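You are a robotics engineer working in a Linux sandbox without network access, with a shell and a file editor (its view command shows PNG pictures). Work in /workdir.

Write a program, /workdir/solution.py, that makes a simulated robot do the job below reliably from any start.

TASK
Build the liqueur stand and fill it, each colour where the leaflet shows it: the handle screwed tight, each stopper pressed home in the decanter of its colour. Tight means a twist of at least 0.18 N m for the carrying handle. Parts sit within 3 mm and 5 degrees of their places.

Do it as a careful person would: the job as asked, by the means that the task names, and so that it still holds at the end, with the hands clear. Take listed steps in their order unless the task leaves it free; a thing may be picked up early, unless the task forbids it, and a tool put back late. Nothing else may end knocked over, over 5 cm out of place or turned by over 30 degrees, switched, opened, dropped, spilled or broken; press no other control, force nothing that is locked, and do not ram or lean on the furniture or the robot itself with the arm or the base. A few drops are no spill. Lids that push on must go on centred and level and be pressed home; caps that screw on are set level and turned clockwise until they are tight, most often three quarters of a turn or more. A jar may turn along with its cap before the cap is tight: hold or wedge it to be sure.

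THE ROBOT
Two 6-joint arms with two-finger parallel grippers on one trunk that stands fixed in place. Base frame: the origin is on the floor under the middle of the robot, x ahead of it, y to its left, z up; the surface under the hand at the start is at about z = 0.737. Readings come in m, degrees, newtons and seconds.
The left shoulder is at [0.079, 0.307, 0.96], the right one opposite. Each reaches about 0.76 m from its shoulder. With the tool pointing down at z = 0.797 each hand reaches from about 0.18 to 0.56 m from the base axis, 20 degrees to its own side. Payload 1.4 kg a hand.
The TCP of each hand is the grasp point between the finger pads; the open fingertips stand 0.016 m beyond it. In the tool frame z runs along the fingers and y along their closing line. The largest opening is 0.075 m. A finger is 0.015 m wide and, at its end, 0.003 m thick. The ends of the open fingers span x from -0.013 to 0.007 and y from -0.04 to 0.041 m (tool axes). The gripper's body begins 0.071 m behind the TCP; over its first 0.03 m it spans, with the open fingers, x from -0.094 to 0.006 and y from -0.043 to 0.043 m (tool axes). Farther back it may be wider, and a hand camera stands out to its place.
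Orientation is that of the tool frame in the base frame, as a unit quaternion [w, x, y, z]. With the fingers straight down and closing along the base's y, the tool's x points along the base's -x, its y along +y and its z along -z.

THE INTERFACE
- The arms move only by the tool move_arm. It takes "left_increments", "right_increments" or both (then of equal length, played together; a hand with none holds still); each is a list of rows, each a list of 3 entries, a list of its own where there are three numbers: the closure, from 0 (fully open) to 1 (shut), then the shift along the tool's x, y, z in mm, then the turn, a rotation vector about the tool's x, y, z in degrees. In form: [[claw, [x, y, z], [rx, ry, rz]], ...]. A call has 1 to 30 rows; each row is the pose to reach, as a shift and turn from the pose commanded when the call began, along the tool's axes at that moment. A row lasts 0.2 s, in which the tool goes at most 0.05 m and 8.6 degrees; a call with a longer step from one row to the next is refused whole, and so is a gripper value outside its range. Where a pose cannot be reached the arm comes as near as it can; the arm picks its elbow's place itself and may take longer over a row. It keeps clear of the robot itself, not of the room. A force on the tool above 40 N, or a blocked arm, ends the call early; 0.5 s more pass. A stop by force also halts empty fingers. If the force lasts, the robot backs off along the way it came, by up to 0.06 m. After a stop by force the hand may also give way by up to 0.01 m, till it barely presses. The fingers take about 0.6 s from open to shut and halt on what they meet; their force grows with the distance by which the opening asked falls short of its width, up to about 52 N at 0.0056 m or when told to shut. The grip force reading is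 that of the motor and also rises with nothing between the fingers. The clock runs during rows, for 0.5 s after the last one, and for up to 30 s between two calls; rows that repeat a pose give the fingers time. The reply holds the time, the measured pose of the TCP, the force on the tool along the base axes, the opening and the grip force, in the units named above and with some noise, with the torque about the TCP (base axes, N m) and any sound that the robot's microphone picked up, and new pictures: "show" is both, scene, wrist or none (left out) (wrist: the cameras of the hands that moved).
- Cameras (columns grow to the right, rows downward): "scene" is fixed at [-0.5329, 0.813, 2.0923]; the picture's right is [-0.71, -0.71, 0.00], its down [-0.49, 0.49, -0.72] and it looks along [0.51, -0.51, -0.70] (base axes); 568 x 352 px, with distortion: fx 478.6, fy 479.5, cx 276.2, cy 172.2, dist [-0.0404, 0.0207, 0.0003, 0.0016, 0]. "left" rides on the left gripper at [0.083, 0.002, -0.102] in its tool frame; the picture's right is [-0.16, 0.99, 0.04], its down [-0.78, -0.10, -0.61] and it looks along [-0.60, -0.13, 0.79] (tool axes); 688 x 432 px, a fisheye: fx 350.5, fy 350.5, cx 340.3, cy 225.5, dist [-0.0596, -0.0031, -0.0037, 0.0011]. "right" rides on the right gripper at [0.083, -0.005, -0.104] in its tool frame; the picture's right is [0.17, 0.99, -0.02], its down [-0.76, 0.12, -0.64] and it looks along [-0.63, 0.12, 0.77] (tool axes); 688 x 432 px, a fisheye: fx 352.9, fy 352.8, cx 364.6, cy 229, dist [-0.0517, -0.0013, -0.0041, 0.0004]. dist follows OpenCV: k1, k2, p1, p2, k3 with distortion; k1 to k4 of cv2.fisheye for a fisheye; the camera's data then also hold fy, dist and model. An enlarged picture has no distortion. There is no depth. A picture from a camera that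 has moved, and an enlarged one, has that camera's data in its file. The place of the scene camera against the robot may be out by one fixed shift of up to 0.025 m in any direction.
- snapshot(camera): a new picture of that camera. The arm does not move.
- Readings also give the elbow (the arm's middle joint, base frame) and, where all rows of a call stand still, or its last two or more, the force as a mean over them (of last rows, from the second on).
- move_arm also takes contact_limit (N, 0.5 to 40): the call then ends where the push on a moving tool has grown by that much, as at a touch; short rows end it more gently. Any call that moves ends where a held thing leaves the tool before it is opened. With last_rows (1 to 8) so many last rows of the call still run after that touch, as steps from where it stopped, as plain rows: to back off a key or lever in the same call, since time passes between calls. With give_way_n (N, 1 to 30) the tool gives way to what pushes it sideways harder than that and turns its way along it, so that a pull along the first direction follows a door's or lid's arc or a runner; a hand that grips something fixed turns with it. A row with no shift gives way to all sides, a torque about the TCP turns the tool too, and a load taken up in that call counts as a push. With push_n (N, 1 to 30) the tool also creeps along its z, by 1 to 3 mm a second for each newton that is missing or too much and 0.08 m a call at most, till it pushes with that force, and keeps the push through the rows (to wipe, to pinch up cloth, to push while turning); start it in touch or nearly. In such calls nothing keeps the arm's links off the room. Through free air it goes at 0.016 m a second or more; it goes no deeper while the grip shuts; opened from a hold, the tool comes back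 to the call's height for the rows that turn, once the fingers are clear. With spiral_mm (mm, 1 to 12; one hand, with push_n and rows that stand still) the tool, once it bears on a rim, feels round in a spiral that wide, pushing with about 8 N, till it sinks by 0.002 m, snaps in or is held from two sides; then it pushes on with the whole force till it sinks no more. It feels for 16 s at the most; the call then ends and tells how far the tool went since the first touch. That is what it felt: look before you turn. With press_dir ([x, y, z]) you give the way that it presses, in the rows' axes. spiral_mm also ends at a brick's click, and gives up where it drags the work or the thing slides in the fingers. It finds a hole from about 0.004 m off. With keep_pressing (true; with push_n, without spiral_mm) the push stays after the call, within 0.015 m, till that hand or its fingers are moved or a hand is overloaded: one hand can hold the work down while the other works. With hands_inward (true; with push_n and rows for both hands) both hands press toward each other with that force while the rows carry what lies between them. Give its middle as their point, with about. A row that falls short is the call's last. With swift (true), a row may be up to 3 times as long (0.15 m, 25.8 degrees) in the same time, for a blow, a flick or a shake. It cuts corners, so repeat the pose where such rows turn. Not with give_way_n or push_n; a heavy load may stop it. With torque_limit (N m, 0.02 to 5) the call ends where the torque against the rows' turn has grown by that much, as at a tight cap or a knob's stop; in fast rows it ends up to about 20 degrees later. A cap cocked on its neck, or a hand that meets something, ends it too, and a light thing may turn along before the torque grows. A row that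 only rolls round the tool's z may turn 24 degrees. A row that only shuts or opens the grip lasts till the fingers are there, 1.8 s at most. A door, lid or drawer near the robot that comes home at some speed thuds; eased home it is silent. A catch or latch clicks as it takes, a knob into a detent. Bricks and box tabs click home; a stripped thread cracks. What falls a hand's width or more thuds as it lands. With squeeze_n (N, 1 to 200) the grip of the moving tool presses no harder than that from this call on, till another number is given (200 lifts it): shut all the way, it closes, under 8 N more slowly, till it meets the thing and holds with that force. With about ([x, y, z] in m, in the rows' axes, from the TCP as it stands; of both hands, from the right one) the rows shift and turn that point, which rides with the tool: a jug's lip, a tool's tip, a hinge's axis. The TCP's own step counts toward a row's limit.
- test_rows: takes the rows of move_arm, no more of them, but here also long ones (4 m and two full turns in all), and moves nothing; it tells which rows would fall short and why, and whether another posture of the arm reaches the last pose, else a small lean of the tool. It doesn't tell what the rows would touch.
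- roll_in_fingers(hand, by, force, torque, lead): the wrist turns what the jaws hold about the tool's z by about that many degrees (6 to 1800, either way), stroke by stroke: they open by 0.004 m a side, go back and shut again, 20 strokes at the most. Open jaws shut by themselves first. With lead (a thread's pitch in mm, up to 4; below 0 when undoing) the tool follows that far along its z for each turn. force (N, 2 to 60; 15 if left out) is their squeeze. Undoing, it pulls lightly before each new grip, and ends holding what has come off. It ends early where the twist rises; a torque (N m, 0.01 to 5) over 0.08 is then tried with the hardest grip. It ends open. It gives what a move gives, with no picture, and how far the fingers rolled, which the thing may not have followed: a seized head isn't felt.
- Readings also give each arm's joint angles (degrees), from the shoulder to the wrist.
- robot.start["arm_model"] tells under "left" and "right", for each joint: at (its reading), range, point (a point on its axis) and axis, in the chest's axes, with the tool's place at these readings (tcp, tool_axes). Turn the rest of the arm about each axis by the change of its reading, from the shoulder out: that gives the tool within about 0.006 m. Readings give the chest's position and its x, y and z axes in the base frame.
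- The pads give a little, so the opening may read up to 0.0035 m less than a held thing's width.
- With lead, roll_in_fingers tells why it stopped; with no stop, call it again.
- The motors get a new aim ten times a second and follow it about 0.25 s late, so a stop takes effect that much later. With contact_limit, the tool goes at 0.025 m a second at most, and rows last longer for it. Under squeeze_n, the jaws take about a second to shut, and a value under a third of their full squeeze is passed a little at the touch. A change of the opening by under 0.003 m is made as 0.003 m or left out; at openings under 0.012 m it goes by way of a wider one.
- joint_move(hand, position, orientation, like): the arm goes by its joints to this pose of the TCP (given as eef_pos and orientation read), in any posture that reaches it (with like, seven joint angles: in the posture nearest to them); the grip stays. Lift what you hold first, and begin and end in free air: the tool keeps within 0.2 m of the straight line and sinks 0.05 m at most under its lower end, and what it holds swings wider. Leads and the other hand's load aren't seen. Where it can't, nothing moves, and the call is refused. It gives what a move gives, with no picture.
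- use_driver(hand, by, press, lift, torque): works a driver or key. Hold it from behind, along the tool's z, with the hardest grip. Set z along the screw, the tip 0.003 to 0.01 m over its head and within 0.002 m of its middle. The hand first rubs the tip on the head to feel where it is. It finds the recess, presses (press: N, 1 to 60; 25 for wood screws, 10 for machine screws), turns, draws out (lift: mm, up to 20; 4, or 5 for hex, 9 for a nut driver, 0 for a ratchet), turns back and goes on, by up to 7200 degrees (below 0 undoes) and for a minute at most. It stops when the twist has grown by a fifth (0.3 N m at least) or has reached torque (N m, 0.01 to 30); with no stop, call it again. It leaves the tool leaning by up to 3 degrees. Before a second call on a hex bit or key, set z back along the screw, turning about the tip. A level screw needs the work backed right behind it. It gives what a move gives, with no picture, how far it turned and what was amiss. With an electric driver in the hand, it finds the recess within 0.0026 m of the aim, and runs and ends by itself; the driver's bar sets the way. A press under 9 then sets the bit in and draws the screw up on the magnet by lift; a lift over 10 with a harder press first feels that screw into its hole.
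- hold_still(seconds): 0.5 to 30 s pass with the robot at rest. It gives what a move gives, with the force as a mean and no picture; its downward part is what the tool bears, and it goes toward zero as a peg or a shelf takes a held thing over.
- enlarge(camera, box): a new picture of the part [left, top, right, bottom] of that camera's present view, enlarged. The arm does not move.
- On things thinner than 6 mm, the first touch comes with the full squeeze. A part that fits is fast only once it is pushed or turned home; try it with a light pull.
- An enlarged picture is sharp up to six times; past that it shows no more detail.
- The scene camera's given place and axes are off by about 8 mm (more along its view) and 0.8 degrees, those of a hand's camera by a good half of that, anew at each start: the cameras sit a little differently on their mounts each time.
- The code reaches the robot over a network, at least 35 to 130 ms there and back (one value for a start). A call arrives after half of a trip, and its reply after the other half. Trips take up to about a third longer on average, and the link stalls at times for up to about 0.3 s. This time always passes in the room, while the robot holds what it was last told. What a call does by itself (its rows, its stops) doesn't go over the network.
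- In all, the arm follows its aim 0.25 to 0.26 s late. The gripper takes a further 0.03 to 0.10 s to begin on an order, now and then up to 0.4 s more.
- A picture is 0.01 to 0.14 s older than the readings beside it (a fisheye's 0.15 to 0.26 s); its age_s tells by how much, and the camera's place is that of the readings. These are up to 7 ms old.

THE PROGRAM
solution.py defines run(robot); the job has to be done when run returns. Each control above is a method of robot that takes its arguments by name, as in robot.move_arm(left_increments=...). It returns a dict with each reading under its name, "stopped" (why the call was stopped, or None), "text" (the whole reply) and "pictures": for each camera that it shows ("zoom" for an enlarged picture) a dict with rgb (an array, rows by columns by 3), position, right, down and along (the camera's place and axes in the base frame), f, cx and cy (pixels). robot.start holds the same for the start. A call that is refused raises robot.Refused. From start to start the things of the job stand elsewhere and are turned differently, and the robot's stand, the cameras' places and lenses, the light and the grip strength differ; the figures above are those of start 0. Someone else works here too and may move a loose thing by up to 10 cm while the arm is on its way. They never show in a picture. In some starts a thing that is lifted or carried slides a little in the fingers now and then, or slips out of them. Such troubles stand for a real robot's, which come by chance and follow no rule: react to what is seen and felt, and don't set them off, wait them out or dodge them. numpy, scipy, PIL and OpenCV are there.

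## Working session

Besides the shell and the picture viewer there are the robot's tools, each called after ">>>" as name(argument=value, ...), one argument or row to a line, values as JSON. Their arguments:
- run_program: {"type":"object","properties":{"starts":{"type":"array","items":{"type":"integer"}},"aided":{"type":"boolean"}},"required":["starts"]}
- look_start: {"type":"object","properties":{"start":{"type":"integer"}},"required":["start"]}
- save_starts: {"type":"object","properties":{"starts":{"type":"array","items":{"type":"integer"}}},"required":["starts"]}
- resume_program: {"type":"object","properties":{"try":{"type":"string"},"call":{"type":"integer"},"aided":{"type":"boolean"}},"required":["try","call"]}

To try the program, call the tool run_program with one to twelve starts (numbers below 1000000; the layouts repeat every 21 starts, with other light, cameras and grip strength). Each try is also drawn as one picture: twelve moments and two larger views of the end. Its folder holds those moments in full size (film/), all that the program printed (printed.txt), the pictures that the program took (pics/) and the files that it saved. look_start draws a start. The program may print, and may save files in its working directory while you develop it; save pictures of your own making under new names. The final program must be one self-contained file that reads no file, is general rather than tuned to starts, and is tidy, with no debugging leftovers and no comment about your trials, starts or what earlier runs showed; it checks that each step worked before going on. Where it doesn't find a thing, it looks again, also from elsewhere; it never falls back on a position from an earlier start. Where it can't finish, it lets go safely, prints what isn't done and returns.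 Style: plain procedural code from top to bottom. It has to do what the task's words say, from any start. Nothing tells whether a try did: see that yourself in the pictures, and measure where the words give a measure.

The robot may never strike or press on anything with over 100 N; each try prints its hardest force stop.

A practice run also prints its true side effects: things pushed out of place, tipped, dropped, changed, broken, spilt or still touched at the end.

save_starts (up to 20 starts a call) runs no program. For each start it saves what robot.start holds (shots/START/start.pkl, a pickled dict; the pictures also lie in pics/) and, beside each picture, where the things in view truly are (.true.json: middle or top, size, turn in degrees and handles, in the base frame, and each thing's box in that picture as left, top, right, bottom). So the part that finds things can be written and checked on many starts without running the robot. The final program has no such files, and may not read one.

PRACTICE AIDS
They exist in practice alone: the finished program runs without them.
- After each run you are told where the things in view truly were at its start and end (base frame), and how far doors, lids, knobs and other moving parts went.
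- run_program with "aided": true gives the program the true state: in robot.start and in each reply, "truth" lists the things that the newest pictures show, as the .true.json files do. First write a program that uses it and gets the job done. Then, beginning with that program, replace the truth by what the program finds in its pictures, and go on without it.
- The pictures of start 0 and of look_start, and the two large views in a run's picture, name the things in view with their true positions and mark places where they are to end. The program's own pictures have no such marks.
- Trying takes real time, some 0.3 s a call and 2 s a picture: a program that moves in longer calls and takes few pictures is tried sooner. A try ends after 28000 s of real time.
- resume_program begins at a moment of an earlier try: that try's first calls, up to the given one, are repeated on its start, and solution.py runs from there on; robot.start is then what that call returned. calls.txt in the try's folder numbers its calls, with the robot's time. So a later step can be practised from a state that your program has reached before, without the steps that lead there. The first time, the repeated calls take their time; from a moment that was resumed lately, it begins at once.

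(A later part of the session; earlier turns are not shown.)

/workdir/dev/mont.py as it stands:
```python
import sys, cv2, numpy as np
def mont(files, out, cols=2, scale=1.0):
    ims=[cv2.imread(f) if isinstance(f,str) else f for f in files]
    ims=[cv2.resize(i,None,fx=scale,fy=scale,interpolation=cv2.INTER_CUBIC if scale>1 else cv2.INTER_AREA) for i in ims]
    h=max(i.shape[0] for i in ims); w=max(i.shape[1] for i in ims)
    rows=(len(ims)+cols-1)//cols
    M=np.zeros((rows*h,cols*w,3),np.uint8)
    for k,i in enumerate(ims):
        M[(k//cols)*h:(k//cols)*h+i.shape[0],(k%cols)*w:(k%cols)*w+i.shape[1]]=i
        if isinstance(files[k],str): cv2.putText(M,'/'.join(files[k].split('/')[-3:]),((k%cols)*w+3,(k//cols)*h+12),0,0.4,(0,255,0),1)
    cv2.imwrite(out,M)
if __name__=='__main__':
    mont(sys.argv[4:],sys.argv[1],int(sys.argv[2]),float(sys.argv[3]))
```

```bash
cd /workdir; cat src/20_shapes.py src/30_fit.py
```

```text
# ---------------------------------------------------------------- shapes of the things
# All in mm for a set of nominal size; world["scale"] is measured on the base.

# Turned parts: (height, radius) from the foot up, and which of these corners are eight-sided.
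PROFILE = {
    "pillar": [(0, 2.5), (2.2, 4), (12, 4), (12, 8.5), (15, 8.5), (17, 6.5), (21, 7.5), (30, 7.5), (34, 6.5),
               (36, 8.5), (39, 8.5), (39, 3), (44, 3), (48, 1)],
    "glass": [(0, 12.5), (3, 15), (52, 15), (56, 15), (56, 12.8)],
    "decanter": [(0, 23), (4, 26), (48, 26), (52.3, 26), (70, 26), (82, 22), (91.3, 12.1), (93, 11.3),
                 (114, 11.3), (114, 11.9), (118, 11.9), (118, 8.9)],
    "stopper": [(0, 5.5), (3, 6.9), (15, 7.3), (15, 12.5), (29, 12.5), (38, 7), (38, 4.9), (40, 3.9)],
    "handle": [(0, 16), (4.8, 16), (5.7, 15.3), (5.7, 9), (15.7, 9), (22, 5), (60, 6), (85, 5), (90, 8),
               (95, 16), (113, 16), (119, 9)],
    "post": [(22.3, 9), (49.6, 9), (49.6, 4), (65.2, 4), (66.8, 2.9)],
    "rest": [(0, 106), (22.5, 106)],
}
EIGHT_SIDED = {"stopper": (3, 4, 5), "handle": (8, 9, 10, 11)}
GILT_BORDERS = {"glass": (2,), "decanter": (2, 3)}

# Slabs: half length, half width, thickness; and their holes: x, y, radius.
SLAB = {"base": (121.8, 86.8, 22.3), "plate": (115, 81, 5), "rack": (139, 25, 24), "tipped rack": (139, 12, 50)}
CORNERS = [(x, y) for x in (-103, 103) for y in (-68, 68)]
BACK_ROW = [(-58, 56), (0, 56), (58, 56)]
FRONT_ROW = [(-58, -56), (0, -56), (58, -56)]
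MIDDLE_ROW = [(-55, 0), (55, 0)]
HOLES = {
    "base": [(x, y, 4.1) for x, y in CORNERS],
    "plate": ([(x, y, 4.0) for x, y in CORNERS] + [(0, 0, 4.8)]
              + [(x, y, 16) for x, y in BACK_ROW + FRONT_ROW] + [(x, y, 27) for x, y in MIDDLE_ROW]),
    "rack": [(x, 0, 7.9) for x in (-114, -62.5)] + [(x, 0, 4.7) for x in (-17, 26.5, 70, 113.5)],
}
GILT_RING = 2.0

# The leaflet leans back from its lower edge. On it, in metres: its corners, and the plan of the stand.
SHEET = pose(axes=about(0, 60 * DEG))
SHEET_CORNERS = np.array([(-0.215, 0.003, 0), (0.215, 0.003, 0), (0.215, 0.313, 0), (-0.215, 0.313, 0)])
PLAN = SHEET @ pose((0.103, 0.051, 0))
PLAN_SCALE = 0.397 * MM


def sized(mm):
    return np.asarray(mm, float) * MM * world["scale"]


def height_of(kind):
    return float(sized(PROFILE[kind][-1][0] if kind in PROFILE else SLAB[kind][2]))


def radius_of(kind):
    return float(sized(max(r for _, r in PROFILE[kind])))


def middle_of(thing):
    return to_world(thing["T"], np.mean(bounds(thing), axis=0))


def upright(thing):
    return thing["T"][2, 2] > 0.7


def bounds(thing):
    kind = thing["kind"]
    if kind in PROFILE:
        r = radius_of(kind)
        return np.array([[-r, -r, 0], [r, r, height_of(kind)]])
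    if kind in SLAB:
        a, b, c = sized(SLAB[kind])
        return np.array([[-a, -b, 0], [a, b, height_of("post") if kind == "base" else c]])
    if kind == "leaflet":
        return 1.08 * to_world(SHEET, SHEET_CORNERS[::2])
    if kind == "fingers":
        return np.array([[-0.097, -0.066, -0.09], [0.007, 0.066, TIP]])
    return np.asarray(thing["box"], float)


def box_distance(points, low, high):
    out = np.maximum(low - points, points - high)
    return length(np.maximum(out, 0)) + np.minimum(out.max(-1), 0)


def turned_distance(kind, points):
    profile = sized(PROFILE[kind])
    r, z = np.hypot(points[..., 0], points[..., 1]), points[..., 2]
    if kind in EIGHT_SIDED:
        z0, z1 = profile[[EIGHT_SIDED[kind][0], EIGHT_SIDED[kind][-1]], 0]
        flat = np.cos(wrap(np.arctan2(points[..., 1], points[..., 0]) - np.pi / 8, np.pi / 4)) / np.cos(np.pi / 8)
        r = np.where((z > z0) & (z < z1), r * flat, r)
    chain = np.vstack([[profile[0, 0], 0], profile, [profile[-1, 0], 0]])
    step = np.diff(chain, axis=0)
    dz, dr = z[..., None] - chain[:-1, 0], r[..., None] - chain[:-1, 1]
    along = np.clip((dz * step[:, 0] + dr * step[:, 1]) / ((step ** 2).sum(1) + 1e-15), 0, 1)
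    gap = np.sqrt(((dz - along * step[:, 0]) ** 2 + (dr - along * step[:, 1]) ** 2).min(-1))
    heights = profile[:, 0] + 1e-9 * np.arange(len(profile))
    return np.where(r < np.interp(z, heights, profile[:, 1], left=-1, right=-1), -gap, gap)


def finger_distance(points, opening):
    """Both fingers and their cross bar, in the tool frame."""
    x, y, z = points[..., 0], np.abs(points[..., 1]) - opening / 2, points[..., 2]
    slant = np.minimum((-0.019 + z - x) * 0.707, (0.005 + z - 0.55 * x) * 0.876)
    thick = np.maximum(0.0044 - 0.17 * z, 0.001 - 0.42 * z)
    finger = np.maximum.reduce([x - 0.007, z - 0.014, slant, -y, (y - thick) * 0.95, -0.097 - x, -0.07 - z])
    bar = box_distance(points, np.array([-0.097, -0.045, -0.09]), np.array([0.007, 0.045, -0.055]))
    return np.minimum(finger, bar)


def distance(thing, points):
    """Signed distance from a thing's surface, of points given in its own frame."""
    kind = thing["kind"]
    if kind in PROFILE:
        return turned_distance(kind, points)
    if kind == "fingers":
        return finger_distance(points, thing["opening"])
    if kind == "leaflet":
        return np.maximum(box_distance(points, *bounds(thing)), points @ SHEET[:3, 2])
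    if kind not in SLAB:
        return box_distance(points, *bounds(thing))
    a, b, c = sized(SLAB[kind])
    gap = box_distance(points, np.array([-a, -b, 0]), np.array([a, b, c]))
    if kind == "base":
        return np.minimum(gap, turned_distance("post", points))
    for x, y, r in sized(HOLES.get(kind, [])).reshape(-1, 3):
        gap = np.maximum(gap, r - np.hypot(points[..., 0] - x, points[..., 1] - y))
    return gap


def hides(thing, eye, points, margin):
    """Which points the thing, grown by margin, hides from the eye (all in the thing's frame)."""
    low, high = bounds(thing) + [[-abs(margin)], [abs(margin)]]
    ray = eye - points
    ray[np.abs(ray) < 1e-9] = 1e-9
    a, b = (low - points) / ray, (high - points) / ray
    enter, leave = np.maximum(np.minimum(a, b).max(1), 0), np.minimum(np.maximum(a, b).min(1), 1)
    hidden = enter < leave
    if hidden.any():
        share = enter[hidden, None] + (leave - enter)[hidden, None] * np.linspace(0.05, 1, 22) ** 1.5
        samples = points[hidden, None] + ray[hidden, None] * share[..., None]
        hidden[hidden] = (distance(thing, samples) < margin).any(1)
    return hidden


def line_points(a, b, step):
    a, b = np.asarray(a, float), np.asarray(b, float)
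    count = int(length(b - a) / step + 0.7)
    share = (np.arange(count)[:, None] + 0.5) / max(count, 1)
    return np.hstack([a + share * (b - a), np.tile(unit(b - a), (count, 1))])


def ring_points(x, y, z, r, step, eight_sided=False):
    count = 8 * max(1, int(2 * np.pi * r / step / 8 + 0.7))
    angle = (np.arange(count) + 0.5) * 2 * np.pi / count
    normal = angle - wrap(angle - np.pi / 8, np.pi / 4) if eight_sided else angle
    reach = r * np.cos(np.pi / 8) / np.cos(angle - normal) if eight_sided else r
    return np.stack([x + reach * np.cos(angle), y + reach * np.sin(angle), z + 0 * angle,
                     -np.sin(normal), np.cos(normal), 0 * angle], axis=1)


def turned_outline(kind, eye, step):
    profile = sized(PROFILE[kind])
    eight = EIGHT_SIDED.get(kind, ())
    chain = np.vstack([[profile[0, 0], 0], profile, [profile[-1, 0], 0]])
    normals = unit(np.diff(chain, axis=0)) * [1, -1]
    far, bearing = np.hypot(eye[0], eye[1]), np.arctan2(eye[1], eye[0])
    parts = []
    for i, (z, r) in enumerate(profile):
        ring = ring_points(0, 0, z, r, step, i in eight)
        outward = ring[:, 4] * eye[0] - ring[:, 3] * eye[1] - r
        below, above = (nr * outward + nz * (eye[2] - z) > 0 for nr, nz in normals[i:i + 2])
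        marked = normals[i] @ normals[i + 1] < 0.72 or i in GILT_BORDERS.get(kind, ()) or i == len(profile) - 1
        parts.append(ring[below | above if marked else below != above])
        nr, nz = normals[i + 1]
        if i + 1 == len(profile) or nr < 0.05:
            continue
        cosine = (r - nz * (eye[2] - z) / nr) / max(far, 1e-9)
        angles = bearing + np.arccos(cosine) * np.array([1, -1]) if abs(cosine) < 1 else np.zeros(0)
        if i in eight and i + 1 in eight:
            angles = np.arange(8) * np.pi / 4 if nr > 0.99 else angles - wrap(angles, np.pi / 4)
        for angle in angles:
            parts.append(line_points(*[(q * np.cos(angle), q * np.sin(angle), h) for h, q in profile[i:i + 2]], step))
    return parts


def slab_outline(kind, eye, step, pixel):
    a, b, c = sized(SLAB[kind])
    face = c if eye[2] > c / 2 else 0.0
    corners = np.array([[a, b, face], [-a, b, face], [-a, -b, face], [a, -b, face]])
    parts = []
    for p, q in zip(corners, np.roll(corners, -1, axis=0)):
        outward = np.cross(unit(q - p), UP)
        side_width = c * (unit(eye - (p + q) / 2) @ outward)
        # A side that shows only as a sliver puts two edges too close together to tell apart.
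        if not 0 < side_width < 5 * pixel:
            parts.append(line_points(p, q, 2 * step))
        if side_width > 0 and kind.endswith("rack"):
            parts.append(line_points(p - UP * face, q - UP * face, 2 * step))
    for x, y, r in HOLES.get(kind, []):
        gilt = GILT_RING if r > 10 and face else 0
        parts.append(ring_points(*sized([x, y]), face, sized(r + gilt), step * (1.5 if r > 10 else 0.4)))
    return parts + (turned_outline("post", eye, step * 0.6) if kind == "base" else [])


def finger_outline(step):
    """The outer edges of the fully open fingers."""
    chain = np.array([(-5, -0.4, 13.6), (7, -0.3, 13.4), (7, 2.1, 13.6), (7, 7, -13.5), (7, 14.6, -31)]) * MM + [0, WIDEST / 2, 0]
    return [line_points(a * [1, side, 1], b * [1, side, 1], step) for a, b in zip(chain, chain[1:]) for side in (1, -1)]


def on_plan(spots):
    """Where spots of the stand are drawn, in the leaflet's frame."""
    return to_world(PLAN, np.asarray(spots, float) @ np.eye(2, 3) * PLAN_SCALE)


def leaflet_outline(step):
    plan = on_plan(np.array([(-1, -1), (1, -1), (1, 1), (-1, 1)]) * SLAB["base"][:2])
    return [line_points(a, b, gap) for corners, gap in ((to_world(SHEET, SHEET_CORNERS), 3 * step), (plan, 0.7 * step))
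            for a, b in zip(corners, np.roll(corners, 1, axis=0))]


def outline(kind, eye, step, pixel=0.0):
    """Points and directions along the edges that a thing shows to an eye, in its own frame."""
    if kind in ("fingers", "leaflet"):
        return np.hsplit(np.vstack(finger_outline(step / 2) if kind == "fingers" else leaflet_outline(step)), 2)
    edges = np.vstack(turned_outline(kind, eye, step) if kind in PROFILE else slab_outline(kind, eye, step, pixel))
    return np.hsplit(edges[~hides({"kind": kind}, eye, edges[:, :3], -0.08 * MM)], 2)


# ---------------------------------------------------------------- fitting shapes to pictures

def project(view, points):
    """Pixels of points given in the camera's frame."""
    return view["f"] * points[..., :2] / np.maximum(points[..., 2:], 1e-3) + view["centre"]


def in_picture(view, pixels, border=3):
    return ((pixels > border) & (pixels < np.array(view["rgb"].shape[1::-1]) - 1 - border)).all(-1)


def sample(image, pixels):
    pixels = np.asarray(pixels, np.float32)
    flat = pixels.reshape(-1, pixels.shape[-2], 2)
    values = cv2.remap(image, flat, None, cv2.INTER_LINEAR, borderMode=cv2.BORDER_REPLICATE)
    return values.reshape(pixels.shape[:-1] + image.shape[2:])


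def contrast(view, blur):
    """Brightness and two colour differences, weighted so that a change of colour counts most."""
    if blur not in view["cache"]:
        mix = np.array([[0.2, 0.2, 0.2], [1.0, -1.0, 0.0], [0.5, 0.5, -1.0]], np.float32)
        view["cache"][blur] = cv2.GaussianBlur(cv2.transform(view["rgb"].astype(np.float32), mix), (0, 0), blur)
    return view["cache"][blur]


def unhidden(view, points, skip=None):
    """Which points (camera frame) are hidden neither by the fingers nor by another known thing."""
    free = np.ones(len(points), bool)
    for thing in view["fingers"] + world["things"]:
        if thing is not skip and thing["T"] is not None and not thing.get("rough"):
            local = inverse(thing["T"]) @ view["T"]
            margin = 0.8 * MM if thing["kind"] == "fingers" or thing["kind"] in PROFILE else -MM
            free[free] = ~hides(thing, local[:3, 3], to_world(local, points[free]), margin)
    return free


def seen_outline(view, thing, X, spacing):
    """The edge points of a thing at pose X in the camera's frame that this picture can show."""
    eye = inverse(X)[:3, 3]
    pixel = max(to_world(X, np.mean(bounds(thing), axis=0))[2], 0.08) / view["f"]
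    points, along = outline(thing["kind"], eye, min(spacing * pixel, 5 * MM), pixel)
    placed = to_world(X, points)
    keep = in_picture(view, project(view, placed), 5) & (placed[:, 2] > 0.02)
    keep[keep] = unhidden(view, placed[keep], thing)
    return points[keep], along[keep]


def pixels_and_normals(view, X, points, along):
    pixels = project(view, to_world(X, points))
    tangent = unit(project(view, to_world(X, points + 1e-4 * along)) - pixels)
    return pixels, tangent[:, ::-1] * [1, -1]


def edge_profiles(view, pixels, normals, reach):
    """Edge strength across each outline point; edges that run another way count less."""
    blur = 0.8 if reach < 5 else 1.4 if reach < 14 else 2.5
    image = contrast(view, blur)
    offsets = np.linspace(-1.2, 1.2, 25) * reach
    tangent = normals[:, None, ::-1] * [1, -1] * blur
    across = normals[:, None] * blur * 0.7
    middle = pixels[:, None] + normals[:, None] * offsets[:, None]
    a, b, c, d = (sample(image, middle + i * across + j * tangent) for i in (1, -1) for j in (1, -1))
    return offsets, np.maximum(length(a + b - c - d) - 0.7 * length(a - b + c - d), 0)


def nearest_edges(view, pixels, normals, reach):
    """For each outline point: how far off its edge lies, and how clear that edge is (0 to 1)."""
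    offsets, strength = edge_profiles(view, pixels, normals, reach)
    before, here, after = strength[:, :-2], strength[:, 1:-1], strength[:, 2:]
    merit = np.sqrt(here) * (here >= before) * (here > after) * np.exp(-0.5 * (offsets[1:-1] / reach / 0.8) ** 2)
    best = np.arange(len(pixels)), merit.argmax(1)
    a, b, c = before[best], here[best], after[best]
    fine = np.clip(0.5 * (a - c) / np.minimum(a - 2 * b + c, -1e-6), -0.5, 0.5)
    return offsets[1:-1][best[1]] + fine * (offsets[1] - offsets[0]), (merit[best] > 0) * b ** 2 / (b ** 2 + 50)


def edge_map(view, shrink):
    """How clearly an edge of each of eight directions passes each pixel of the shrunk picture."""
    key = ("edges", shrink)
    if key not in view["cache"]:
        image = cv2.resize(contrast(view, 0.8), None, fx=1 / shrink, fy=1 / shrink, interpolation=cv2.INTER_AREA)
        gx, gy = cv2.Sobel(image, -1, 1, 0, scale=0.25), cv2.Sobel(image, -1, 0, 1, scale=0.25)
        total = np.ones((1, 3), np.float32)
        xx, xy, yy = (cv2.transform(g, total) for g in (gx * gx, gx * gy, gy * gy))
        layers = []
        for angle in np.arange(8) * np.pi / 4:
            match = np.maximum(((xx - yy) * float(np.cos(angle)) + xy * float(2 * np.sin(angle))) / (xx + yy + 60), 0)
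            layers.append((255 * cv2.GaussianBlur(match * match, (0, 0), 0.7)).astype(np.uint8))
        view["cache"][key] = np.array(layers)
    return view["cache"][key]


def edge_support(view, pixels, normals, shrink):
    layers = edge_map(view, shrink)
    layer = np.rint(np.arctan2(normals[..., 1], normals[..., 0]) * 8 / np.pi).astype(int) % 8
    cell = np.clip(((pixels + 0.5) / shrink).astype(np.int32), 0, np.array(layers.shape[:0:-1]) - 1)
    return layers[layer, cell[..., 1], cell[..., 0]] / np.float32(255)


def slide_outline(view, thing, X, doubt, ways):
    """Shift the thing along two ways (camera frame), within doubt, to where its outline fits best."""
    points, along = seen_outline(view, thing, X, 9)
    if len(points) < 12:
        return X
    normals = pixels_and_normals(view, X, points, along)[1]
    points = to_world(X, points)
    pixel = points[:, 2].mean() / view["f"]
    shrink = 1 if doubt < 10 * pixel else 2 if doubt < 30 * pixel else 4
    steps = np.linspace(-doubt, doubt, 2 * int(doubt / pixel / shrink) + 3)
    shifts = np.array(list(itertools.product(steps, steps))) @ ways.T
    score = edge_support(view, project(view, points + shifts[:, None]), normals, shrink).mean(1)
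    return shifted(X, shifts[np.argmax(score * (1 - 0.12 * (length(shifts) / doubt) ** 2))])


def fit(view, thing, spread, doubt=0.0, reaches=(9, 5, 3, 2, 2), axes=np.eye(3)):
    """Fit a thing's outline to one picture, starting from where it is thought to be.

    spread is how far its turn (degrees) and place (mm) may be out, along the axes and about its
    middle. Returns its pose in the camera's frame, the share of its outline that was matched,
    and the information that the picture holds on that pose; None where too little of it shows.
    """
    centre = pose(np.mean(bounds(thing), axis=0))
    start = inverse(view["T"]) @ thing["T"]
    stiffness = np.kron(np.eye(2), thing["T"][:3, :3].T @ axes) / (np.asarray(spread) * np.repeat([DEG, MM], 3))
    stiffness = stiffness @ stiffness.T
    shifts = view["T"][:3, :3].T @ axes * spread[3:] / max(spread[3:])
    most_visible = np.linalg.svd(np.cross(unit((start @ centre)[:3, 3]), shifts.T))[0][:, :2]
    X = slide_outline(view, thing, start, doubt, shifts @ most_visible) if doubt else start
    for reach in reaches:
        points, along = seen_outline(view, thing, X, 7)
        if len(points) < 12:
            return None
        pixels, normals = pixels_and_normals(view, X, points, along)
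        offset, clear = nearest_edges(view, pixels, normals, reach)
        found = pixels + normals * offset[:, None]
        # Neighbouring edge points err together, so many of them count as few.
        worth = min(1.0, 40 / len(points)) / 0.4 ** 2
        for _ in range(3):
            placed = to_world(X, points)
            miss = ((found - project(view, placed)) * normals).sum(1)
            slope = np.column_stack([normals, -(normals * placed[:, :2]).sum(1) / placed[:, 2]])
            slope = (slope * view["f"] / placed[:, 2:]) @ X[:3, :3]
            J = np.hstack([np.cross(points - centre[:3, 3], slope), slope])
            weight = worth * clear / (1 + (miss / (0.15 + 0.3 * reach)) ** 2) ** 1.5
            info = J.T @ (J * weight[:, None])
            pull = as_nudge(inverse(X @ centre) @ start @ centre)
            step = np.linalg.solve(info + stiffness, J.T @ (weight * miss) + stiffness @ pull)
            X = X @ centre @ nudge(step) @ inverse(centre)
    tolerance = max(1.0, 0.15 * MM * view["f"] / placed[:, 2].mean())
    return {"X": X, "T": view["T"] @ X, "match": float(np.mean(clear * (np.abs(miss) < tolerance))),
            "info": info, "centre": centre, "count": len(points)}
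```

```bash
cd /workdir/dev; cat show.py; python3 show.py a 2 1.0 '024_112:n in (124,129,160,159)'
```

```text
# usage: show.py out cols scale run:filter ... ; filter = python expr over n,kind,by,match
import sys,pickle,cv2,glob,numpy as np
from mont import mont
def rundir(r): return '/workdir/runs/'+r.replace('_','_start') if 'start' not in r else r
def load(r):
    run=rundir(r);views,fits=pickle.load(open(run+'/fits.pkl','rb'))
    files=sorted(glob.glob(run+'/pics/*_zoom.png'),key=lambda f:int(f.split('/')[-1].split('_')[0]))
    if len(files)!=len(views): print('count differs',len(files),len(views))
    for v,f in zip(views[::-1],files[::-1]): v['file']=f
    return views,fits
if __name__=='__main__':
  ims=[]
  for a in sys.argv[4:]:
    r,ex=a.split(':',1);views,fits=load(r)
    for v in views:
        F=[f for f in fits if f['n']==v['n']];f=max(F,key=lambda f:f['match']) if F else dict(n=v['n'],kind='',by=v['by'],match=0,pix=[])
        if eval(ex,{},f):
            im=cv2.imread(v.get('file',''))
            if im is None: continue
            for u in f['pix']: cv2.circle(im,(int(round(u[0]*8)),int(round(u[1]*8))),6,(0,255,0),-1,cv2.LINE_AA,3)
            cv2.putText(im,f"{r} {v['n']} {f['by']} {f['kind']} {f['match']:.2f}",(5,24),0,.8,(0,0,255),2);ims.append(im)
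  print(len(ims));mont(ims[:40],'/workdir/v/'+sys.argv[1]+'.png',int(sys.argv[2]),float(sys.argv[3]))
4
```

View /workdir/v/a.png

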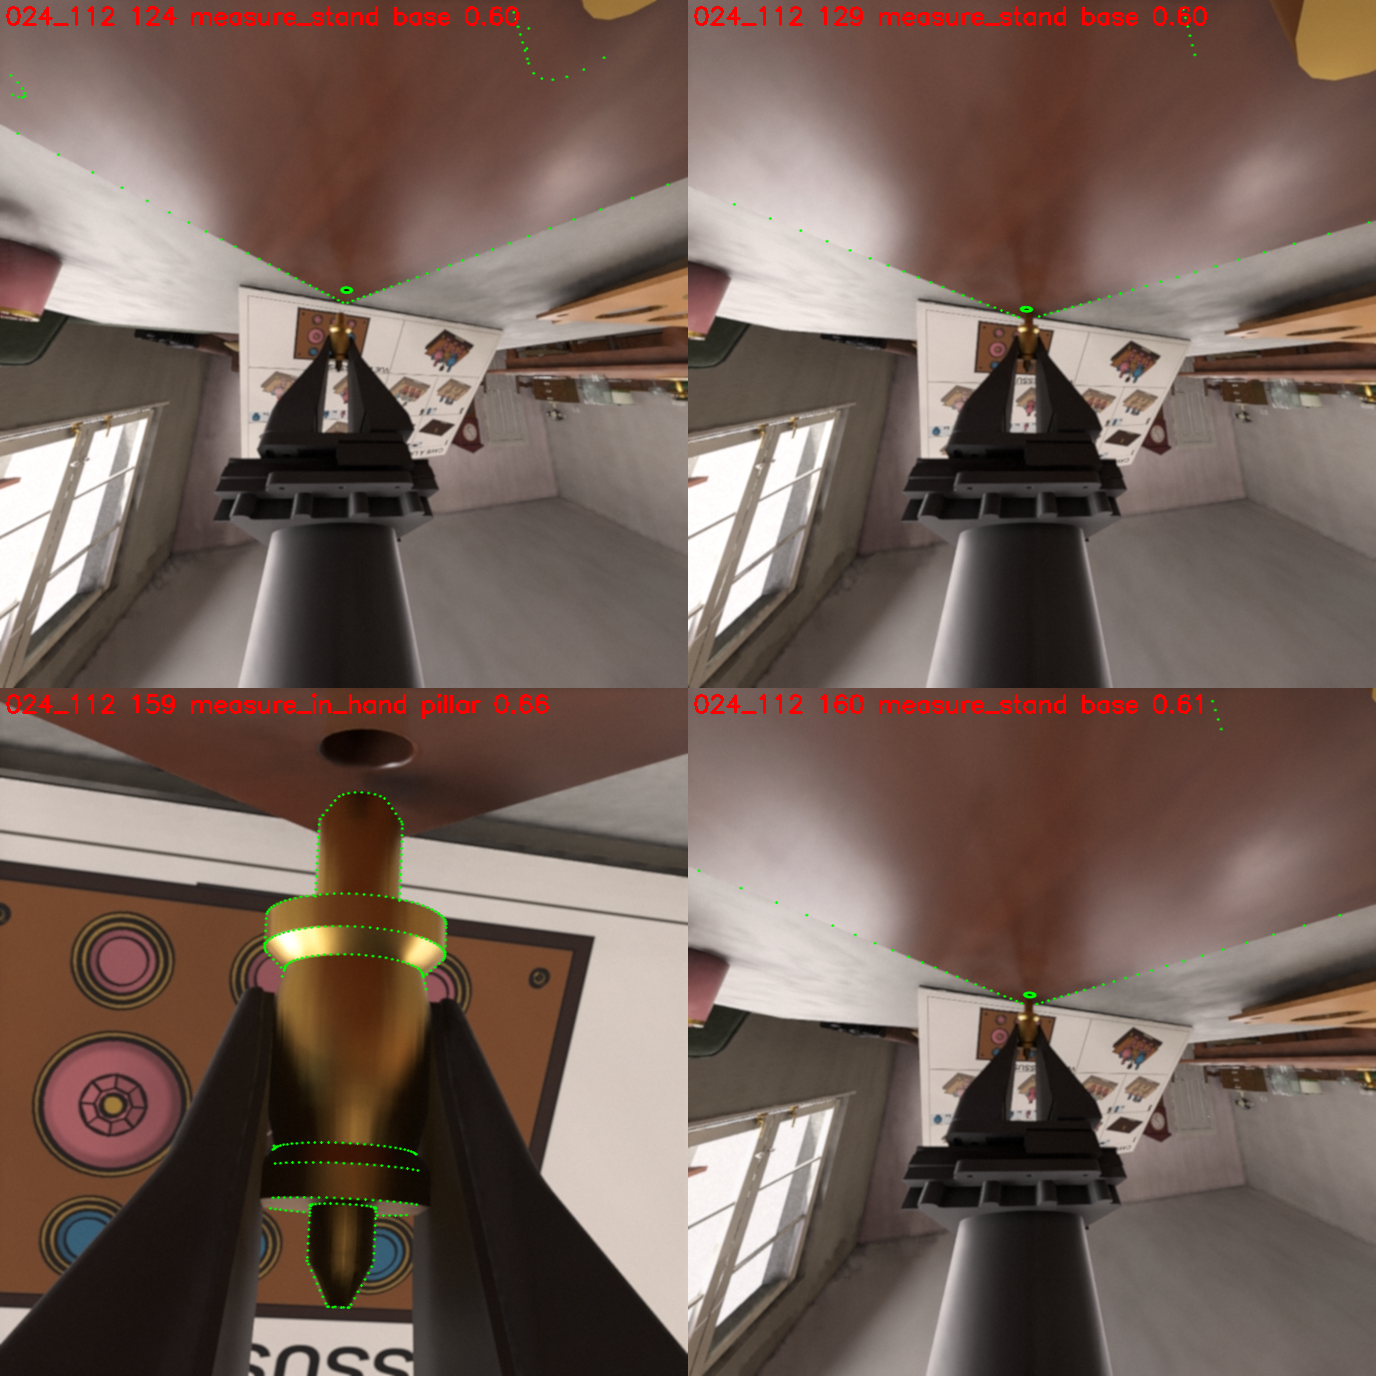

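```bash
cd /workdir; sed -n 1,56p runs/024_start112/log.txt | cut -c1-200; cat src/32_calibrate.py src/45_base.py
```

```text
[   0    0.0     0] > find_base
[   6   12.0    10] < find_base (base,right) cpu 0.7
[   6   12.0    10] > calibrate right base
[   9   15.9    14]    adjust [0.] 243.7 0.7582
[  12   20.4    19]    adjust [0.2 0.3] 262.8 0.7352
[  15   25.4    24]    adjust [0.8 0.6 0.7] 252.9 0.7432
[  17   27.6    26]    adjust [1.2 0.7 1.4 1.1] 252.1 0.7442
[  19   32.8    30]    adjust [2.1 0.8 1.4 0.6 1.4] 250.5 0.744
[  21   35.3    33]    adjust [2.2 1.2 1.6 0.8 2.  1.4] 251.2 0.7436
[  23   40.6    37]    adjust [2.1 1.1 1.7 0.7 2.1 1.8 1.3] 251.0 0.7437
[  26   47.9    42]    adjust [1.8 1.1 2.5 1.8 2.7 2.2 1.5 4.3] 251.1 0.744
[  28   52.9    47]    adjust [1.9 1.2 2.4 1.9 2.8 2.4 1.7 4.4 2.1] 250.8 0.7441
[  30   58.6    51]    adjust [1.9 1.7 2.  2.2 2.8 2.5 2.2 4.9 2.6 3.5] 251.1 0.7443
[  30   58.6    51] < calibrate True cpu 1.5
[  30   58.6    51] > calibrate left base
[  34   67.2    59]    adjust [1.9 1.7 2.  2.1 2.8 2.5 2.1 5.  2.6 3.5 0.3] 251.0 0.7439
[  36   72.2    63]    adjust [1.9 1.7 1.9 2.1 2.9 2.4 2.1 5.1 2.6 3.5 0.8 0.6] 251.0 0.7456
[  38   75.3    65]    adjust [1.7 1.9 2.1 2.9 2.4 2.1 5.1 2.6 3.5 0.8 0.7 0.8] 251.0 0.7457
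[  40   81.2    70]    adjust [1.9 2.1 2.9 2.4 2.1 5.2 2.6 3.5 1.1 1.  1.  1.1] 250.9 0.746
[  42   83.5    75]    adjust [2.1 2.9 2.4 2.1 5.2 2.5 3.6 1.3 1.  1.2 0.9 1.8] 250.9 0.7461
[  44   89.7    80]    adjust [2.9 2.4 2.  5.2 2.5 3.6 1.5 1.3 1.1 0.8 2.1 1.1] 250.9 0.7461
[  46   95.8    85]    adjust [2.4 2.  5.3 2.5 3.7 1.8 1.6 1.2 1.  2.4 0.9 1.4] 250.8 0.7463
[  49  103.8    91]    adjust [1.9 5.3 2.5 3.7 1.7 1.5 1.2 1.  2.5 0.9 1.4 0.4] 250.7 0.7464
[  51  106.8    93]    adjust [5.3 2.4 3.7 2.  1.5 1.4 2.  2.3 1.1 1.7 0.5 3.8] 250.6 0.7464
[  54  114.4    99]    adjust [2.4 3.8 1.8 1.3 1.4 1.3 2.5 0.8 1.6 0.6 5.1 1.3] 250.6 0.7464
[  54  114.4    99] < calibrate True cpu 1.7
[  54  114.4    99] > take_stock {'handle', 'leaflet', 'decanter', 'stopper', 'plate', 'glass
[  56  123.4   104]  > scan right [ 0.56 -0.13  0.75] 0.25
[  57  123.4   105]   > read_plan right leaflet
[  58  123.4   106]   < read_plan dict cpu 0.1
[  62  123.4   112]  < scan None cpu 1.8
[  64  130.8   115]  > scan left [0.38 0.08 0.75] 0.25
[  72  130.8   126]  < scan None cpu 2.0
[  74  140.6   130]  > scan right [ 0.56 -0.46  0.75] 0.25
[  80  140.6   139]  < scan None cpu 2.1
[  81  145.3   141]  > scan right [ 0.8  -0.1   0.75] 0.25
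[  82  145.3   143]  < scan None cpu 0.3
[  84  152.9   147]  > scan left [0.62 0.29 0.75] 0.25
[  85  152.9   149]  < scan None cpu 0.3
[  87  158.7   152]  > scan right [ 0.29 -0.22  0.75] 0.25
[  88  158.7   154]  < scan None cpu 0.7
[  89  163.5   157]  > scan right [ 0.59 -0.13  0.75] 0.25
[  90  163.5   159]  < scan None cpu 0.6
[  91  170.4   163]  > scan right [0.83 0.05 0.75] 0.25
[  92  170.4   164]  < scan None cpu 0.3
[  94  175.5   167]  > scan right [ 0.83 -0.46  0.75] 0.25
[  95  175.5   170]  < scan None cpu 0.9
[  96  179.5   172]  > scan right [ 0.32 -0.64  0.75] 0.25
[  97  179.5   176]  < scan None cpu 2.3
[  98  186.1   180]  > scan right [ 0.8  -0.16  0.75] 0.25
[  99  186.1   181]  < scan None cpu 0.5
[ 101  192.9   185]  > scan left [0.32 0.35 0.75] 0.25
[ 103  192.9   189]  < scan None cpu 0.8
[ 103  192.9   189] < take_stock True cpu 14.1
[ 103  192.9   189] > find_front base
[ 103  192.9   189] < find_front True cpu 0.1
# ---------------------------------------------------------------- learning the arms' errors

def note_sighting(view, thing, found):
    """Keep where a picture showed the base or the plate, with the weight that it deserves."""
    X = found["X"] @ found["centre"]
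    back = inverse(X)
    carry = np.block([[back[:3, :3], np.zeros((3, 3))], [np.cross(back[:3, 3], back[:3, :3].T).T, back[:3, :3]]])
    shake = carry * np.repeat([0.05 * DEG, 0.25 * MM], 3)
    doubt = np.linalg.inv(found["info"] + np.eye(6)) + shake @ shake.T
    world["sightings"].append({"hand": view["hand"], "q": view["q"], "drift": view["drift"], "thing": thing, "X": X,
                               "scale": world["scale"], "weight": np.linalg.inv(np.linalg.cholesky(doubt))})


def adjust_arms():
    """Find the arms' errors, the set's size and the poses that explain all sightings best."""
    sightings = world["sightings"]
    things = {s["thing"]["kind"]: s["thing"] for s in sightings}
    size = USUAL_ERRORS.size

    def unpack(x):
        errors = {hand: USUAL_ERRORS + x[:, i * size:(i + 1) * size].reshape(-1, 5, 6) * ERROR_SPREAD
                  for i, hand in enumerate(SIDE)}
        scale = 1 + 0.05 * x[:, -1]
        places = x[:, 2 * size:-1].reshape(len(x), -1, 4) * 0.1
        return errors, scale, {kind: pose(t["T"][:3, 3] + places[:, i, :3], about(2, yaw_of(t["T"]) + places[:, i, 3]))
                               for i, (kind, t) in enumerate(things.items())}

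    def misses(x):
        errors, scale, poses = unpack(x)
        out = []
        for s in sightings:
            hand = s["hand"]
            camera = true_frames(hand, errors[hand], s["q"], s["drift"])[-1] @ arms[hand]["mount"] @ nudge(errors[hand][:, 4])
            centre = pose(np.mean(bounds(s["thing"]), axis=0) * scale[:, None] / world["scale"])
            seen = pose(s["X"][:3, 3] * scale[:, None] / s["scale"], s["X"][:3, :3])
            out.append(as_nudge(inverse(camera @ seen) @ poses[s["thing"]["kind"]] @ centre) @ s["weight"].T)
        for hand, arm in arms.items():
            if "fingers" in arm:
                miss = as_nudge(arm["mount"] @ nudge(errors[hand][:, 4]) @ arm["fingers"])
                out.append(miss / [1, 1, 1, MM, 0.25 * MM, MM])
        return np.stack(out, axis=1)

    x = np.concatenate([((arms[hand]["errors"] - USUAL_ERRORS) / np.maximum(ERROR_SPREAD, 1e-9)).ravel() for hand in SIDE]
                       + [np.zeros(4 * len(things)), [(world["scale"] - 1) / 0.05]])
    for tolerance in (1e4, 1e4, 20, 6, 4, 4):
        values = misses(x + 1e-5 * np.eye(len(x) + 1, len(x), -1))
        trust = (1 + (length(values[0]) / tolerance) ** 2)[:, None] ** -0.5
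        J = ((values[1:] - values[0]) * trust / 1e-5).reshape(len(x), -1)
        x = x - np.linalg.solve(J @ J.T + np.eye(len(x)), J @ (values[0] * trust).ravel() + x)
    errors, scale, poses = unpack(x[None])
    for hand in SIDE:
        arms[hand]["errors"] = errors[hand][0]
    for kind, thing in things.items():
        thing["T"] = poses[kind][0]
    world["scale"], world["table"] = float(scale[0]), float(poses["base"][0, 2, 3])
    return length(values[0])[:len(sightings)]


# ---------------------------------------------------------------- finding the base, and calibrating on it

def plane_grid(low, high, step, z):
    x, y = np.meshgrid(np.arange(low[0], high[0], step), np.arange(low[1], high[1], step), indexing="ij")
    return np.stack([x, y, np.full_like(x, z)], axis=-1)


def peaks(score, apart, least, count):
    """The cells of the highest local maxima."""
    cells = np.argwhere((score >= cv2.dilate(score, np.ones((apart, apart), np.uint8))) & (score > least))
    return tuple(cells[np.argsort(-score[tuple(cells.T)])[:count]].T)


def four_hole_poses(view):
    """Poses of the base that would put its corner holes on four dark dots of the picture."""
    grid = plane_grid((0.2, -0.6), (0.95, 0.7), 1.5 * MM, world["table"] + height_of("base"))
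    pixels = project(view, to_local(view["T"], grid))
    light = np.log(cv2.GaussianBlur(sample(view["rgb"].max(2).astype(np.float32), pixels), (0, 0), 0.9) + 12)
    ring = [(5, 0), (-5, 0), (0, 5), (0, -5), (4, 3), (-3, 4), (-4, -3), (3, -4)]
    darker = (np.min([np.roll(light, shift, (0, 1)) for shift in ring], axis=0) - light) * in_picture(view, pixels)
    cells = peaks(darker, 9, 0.08, 80)
    dots, pixels = grid[cells][:, :2] @ [1, 1j], pixels[cells]
    holes = sized([(x, y, SLAB["base"][2]) for x, y in CORNERS])
    poses = []
    for i, j in itertools.combinations(range(len(dots)), 2):
        diagonal = dots[j] - dots[i]
        if not 0.19 < abs(diagonal) < 0.32:
            continue
        others = (dots[i] + dots[j]) / 2 + diagonal / 2 * complex(*CORNERS[1]) / complex(*CORNERS[3]) * np.array([[1], [-1]])
        if np.abs(dots - others).min(1).max() < 0.03:
            seen = pixels[[i, *np.abs(dots - others).argmin(1), j]]
            _, spin, place = cv2.solvePnP(holes, (seen - view["centre"]) / view["f"], np.eye(3), None)
            X = pose(place.ravel(), turn(spin.ravel()))
            miss = length(project(view, to_world(X, holes)) - seen).max()
            if miss < 2.5 and (view["T"] @ X)[2, 2] > np.cos(13 * DEG):
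                poses.append((miss, view["T"] @ X))
    return [T for _, T in sorted(poses, key=lambda entry: entry[0])[:6]]


def spot_base(view, expected=None):
    """The fit of the base in a picture whose camera may still be some degrees out, or None."""
    if expected is not None:
        found = fit(view, expected, (2, 2, 2, 10, 10, 10), 0.02)
        if found and found["match"] > 0.62 and found["count"] > 90:
            return found
    fits = []
    for T in four_hole_poses(view):
        if expected is not None and T[:3, 0] @ expected["T"][:3, 0] < 0:
            T = T @ pose(axes=about(2, np.pi))
        as_base, as_plate = (fit(view, {"kind": kind, "T": T @ pose((0, 0, height_of("base") - height_of(kind)))},
                                 (3, 3, 3, 10, 10, 10), reaches=(6, 3, 2, 2)) for kind in ("base", "plate"))
        if as_base and as_base["match"] > 0.5 and not (as_plate and as_plate["match"] > 0.75 * as_base["match"]):
            fits.append(as_base)
    return max(fits, key=lambda found: found["match"], default=None)


def go_and_see(hand, point, radius, distance, side=UP, unlike=()):
    """Bring the camera to about that distance from a point: on that side of it, but not on those in unlike."""
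    park(OTHER[hand])
    postures, eyes = viewpoints(hand, point, radius)
    sight = unit(eyes - point)
    cost = (0.5 * effort(postures - arms[hand]["q"]) + 2 * np.abs(np.log(length(eyes - point) / distance))
            - 1.5 * sight @ side + sum(np.exp(-(length(sight - old) / 0.5) ** 2) for old in unlike))
    return any(travel(hand, q) for q in postures[np.argsort(cost)[:3]])


def find_base():
    for hand, y in [("left", 0.1), ("right", -0.12), ("left", 0.35), ("right", 0.05), ("left", -0.05), ("right", -0.35)] * 2:
        point = np.array([0.55, y, world["table"]])
        if go_and_see(hand, point, 0.2, 0.5):
            found = spot_base(look(hand, point, 0.32))
            if found:
                return {"kind": "base", "T": pose(found["T"][:3, 3], about(2, yaw_of(found["T"])))}, hand
    return None, None


def sight_fingers(hand):
    """Find where the open fingers are as seen from their camera; keep the clearest result."""
    arm = arms[hand]
    view = look(hand, to_world(tool_pose(hand), [(0, -0.05, 0), (0, 0.05, 0)]))
    found = fit(view, view["fingers"][0], (0.2, 0.2, 0.2, 6, 6, 6), 0.012, (20, 12, 7, 4, 2, 2))
    if found and found["match"] > arm.get("finger match", 0.5):
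        arm.update({"fingers": found["X"], "finger match": found["match"]})


def spread_out(postures, first, count):
    """Some postures that differ as much as they can, in an order that is short to go through."""
    chosen = [first]
    for _ in range(min(count, len(postures))):
        weights = [2, 1.5, 1.5, 1, 1.3, 0.7]
        chosen.append(postures[cdist(postures * weights, np.array(chosen) * weights).min(1).argmax()])
    tour = [chosen.pop(0)]
    while chosen:
        tour.append(chosen.pop(effort(np.array(chosen) - tour[-1]).argmin()))
    return tour[1:]


def table_colour(hand, base):
    """The colour that the grey table round the base has in a hand's pictures."""
    ring, colours = to_world(base["T"], ring_points(0, 0, 0, 0.19, 0.02)[:, :3]), []
    for view in map(place_view, world["views"]):
        if view["hand"] == hand:
            pixels = project(view, to_local(view["T"], ring))
            colours.extend(sample(view["rgb"], pixels)[in_picture(view, pixels)] + 1.0)
    return np.median(colours / np.mean(colours, axis=1, keepdims=True), axis=0)


def calibrate(hand, base):
    """Learn an arm's errors by looking at the base from many postures. Tells whether that worked."""
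    park(OTHER[hand])
    for count in (10, 6, 6):
        postures, eyes = viewpoints(hand, middle_of(base), 0.1)
        sight = eyes - middle_of(base)
        good = (length(sight) > 0.26) & (unit(sight)[:, 2] > min(0.55, np.median(unit(sight)[:, 2])))
        agreeing = 0
        for q in spread_out(postures[good], arms[hand]["q"], count):
            view = travel(hand, q) and look_at(hand, base, 0.02)
            found = view and spot_base(view, base)
            if found:
                if arms[hand].get("finger match", 0) < 0.8:
                    sight_fingers(hand)
                note_sighting(view, base, found)
                world["views"].append(dict(view, cache={}))
                agreeing = sum(miss < 7 and s["hand"] == hand for miss, s in zip(adjust_arms(), world["sightings"]))
        if agreeing >= 8:
            arms[hand]["white"] = table_colour(hand, base)
            return True
    return False
```

```bash
cd /workdir; for s in 105 106 108 109 112 113 118 121; do grep -B1 "< calibrate" runs/024_start$s/log.txt | grep adjust | cut -c20-; done; cat dev/lib.py; sed -n 1,25p dev/why.py
```

```text
    adjust [2.2 2.5 1.5 2.  1.4 2.1 1.3 0.5 2.1 0.5] 242.9 0.7405
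    adjust [2.1 0.6 1.6 1.4 1.3 4.  1.  1.2 0.7 2.9 1.2 1.6] 242.9 0.7393
    adjust [2.2 2.3 1.8 2.1 1.7 1.7 0.8 1.2 1.7 2.3] 251.8 0.7457
    adjust [2.1 2.7 1.5 1.8 2.1 1.5 1.6 0.9 2.6 2.9 2.8 1.3] 251.5 0.743
    adjust [0.9 2.4 1.5 3.  1.8 1.  2.  5.5 1.4 2.3] 241.6 0.7483
    adjust [1.3 2.2 3.6 2.4 0.7 1.8 4.5 2.3 4.2 3.4 2.9 4.1] 241.1 0.7481
    adjust [1.  1.4 2.1 1.2 2.  2.6 2.2 1.  1.7 2.5] 238.0 0.7471
    adjust [1.8 2.6 1.8 4.5 2.4 2.4 2.8 1.2 1.  3.3 7.  1.8] 237.9 0.7456
    adjust [1.9 1.7 2.  2.2 2.8 2.5 2.2 4.9 2.6 3.5] 251.1 0.7443
    adjust [2.4 3.8 1.8 1.3 1.4 1.3 2.5 0.8 1.6 0.6 5.1 1.3] 250.6 0.7464
    adjust [0.8 1.4 1.8 2.5 6.3 2.5 1.6 1.3 2.8 4.2] 249.9 0.7451
    adjust [2.7 4.2 1.8 2.7 1.6 1.6 1.3 3.2 1.8 1.6 1.1 2.1] 250.3 0.7448
    adjust [1.9 1.7 3.6 1.1 1.4 1.9 2.1 1.8 1.7 1.3] 264.2 0.747
    adjust [1.8 1.3 1.6 1.9 1.8 2.1 2.4 3.5 1.3 2.2 2.6 1.7] 263.8 0.746
    adjust [1.9 1.3 0.8 1.  0.9 1.8 2.1 2.1 1.6 1.4] 249.2 0.7385
    adjust [1.7 1.4 2.1 2.5 1.7 3.  5.4 2.8 1.5 1.1 1.1 2.3] 249.7 0.7384
import glob, pickle, time, sys, json
for _f in sorted(glob.glob('/workdir/src/*.py')): exec(compile(open(_f).read(),_f,'exec'))
from mont import mont
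np.set_printoptions(precision=3,suppress=True,linewidth=200)
if 'TIP' not in globals(): TIP=.016
def draw(view,things,im=None,col=(0,255,0),spacing=7):
    if im is None: im=view['rgb'][...,::-1].copy()
    for t in things:
        if t['T'] is None or t.get('rough'): continue
        X=inverse(view['T'])@t['T'];P,D=seen_outline(view,t,X,spacing)
        for u in project(view,to_world(X,P)): cv2.circle(im,(int(round(u[0]*8)),int(round(u[1]*8))),7,col,-1,cv2.LINE_AA,3)
    return im
# why.py run ck kind colour : why can a thing not be picked?
from lib import *
def load_ck(r,ck):
    run='/workdir/runs/'+r.replace('_','_start');w,a,n=pickle.load(open(f'{run}/ck_{ck}.pkl','rb'));world.clear();world.update(w);arms.update(a)
def why(thing,T,rise=HOVER):
    G=grips_of(thing['kind'],True)
    for hand in SIDE:
        tools=(T@spins_of(thing['kind'])@G['T'][:,None]).reshape(-1,4,4);op=np.repeat(G['opening'],len(tools)//len(G['T']))
        low=over_table(placed_balls(tools,hand_balls(hand,op)));q=joints_for(hand,tools);lw=leeway(q);lw2=leeway(joints_for(hand,shifted(tools,UP*rise)))
        a=low>.0005;b=a&(lw>DEG);c=b&(lw2>0)
        print(hand,'table ok',a.sum(),'reach',b.sum(),'best leeway',np.degrees(lw[a].max()).round(1) if a.any() else None,'rise',c.sum(),np.degrees(np.minimum(lw,lw2)[a].max()).round(1),end=' ')
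        if c.any():
            B=arm_balls(hand,q[c],op[c],False);ok=np.ones(c.sum(),bool)
            for t in obstacles(thing)+[dict(thing,T=T,self=1)]:
                g=np.min([clearance(B+[0,0,u,0],[t],.014) for u in np.linspace(0,rise,3)],0)*(5 if 'self' in t else 1)
                if (g<MM).any(): print(f"[{t['kind']}{'*' if 'self' in t else ''} {(g<MM).sum()}]",end=' ')
                ok&=g>MM
            print('free',ok.sum(),end='')
        print(' cost',rate_grips(hand,thing,T,G,rise)[0].min())
if __name__=='__main__':
    load_ck(*sys.argv[1:3])
    for t in known(sys.argv[3]):
        print(t['kind'],t['colour'],middle_of(t),t['T'][:3,2]);why(t,t['T'])
```

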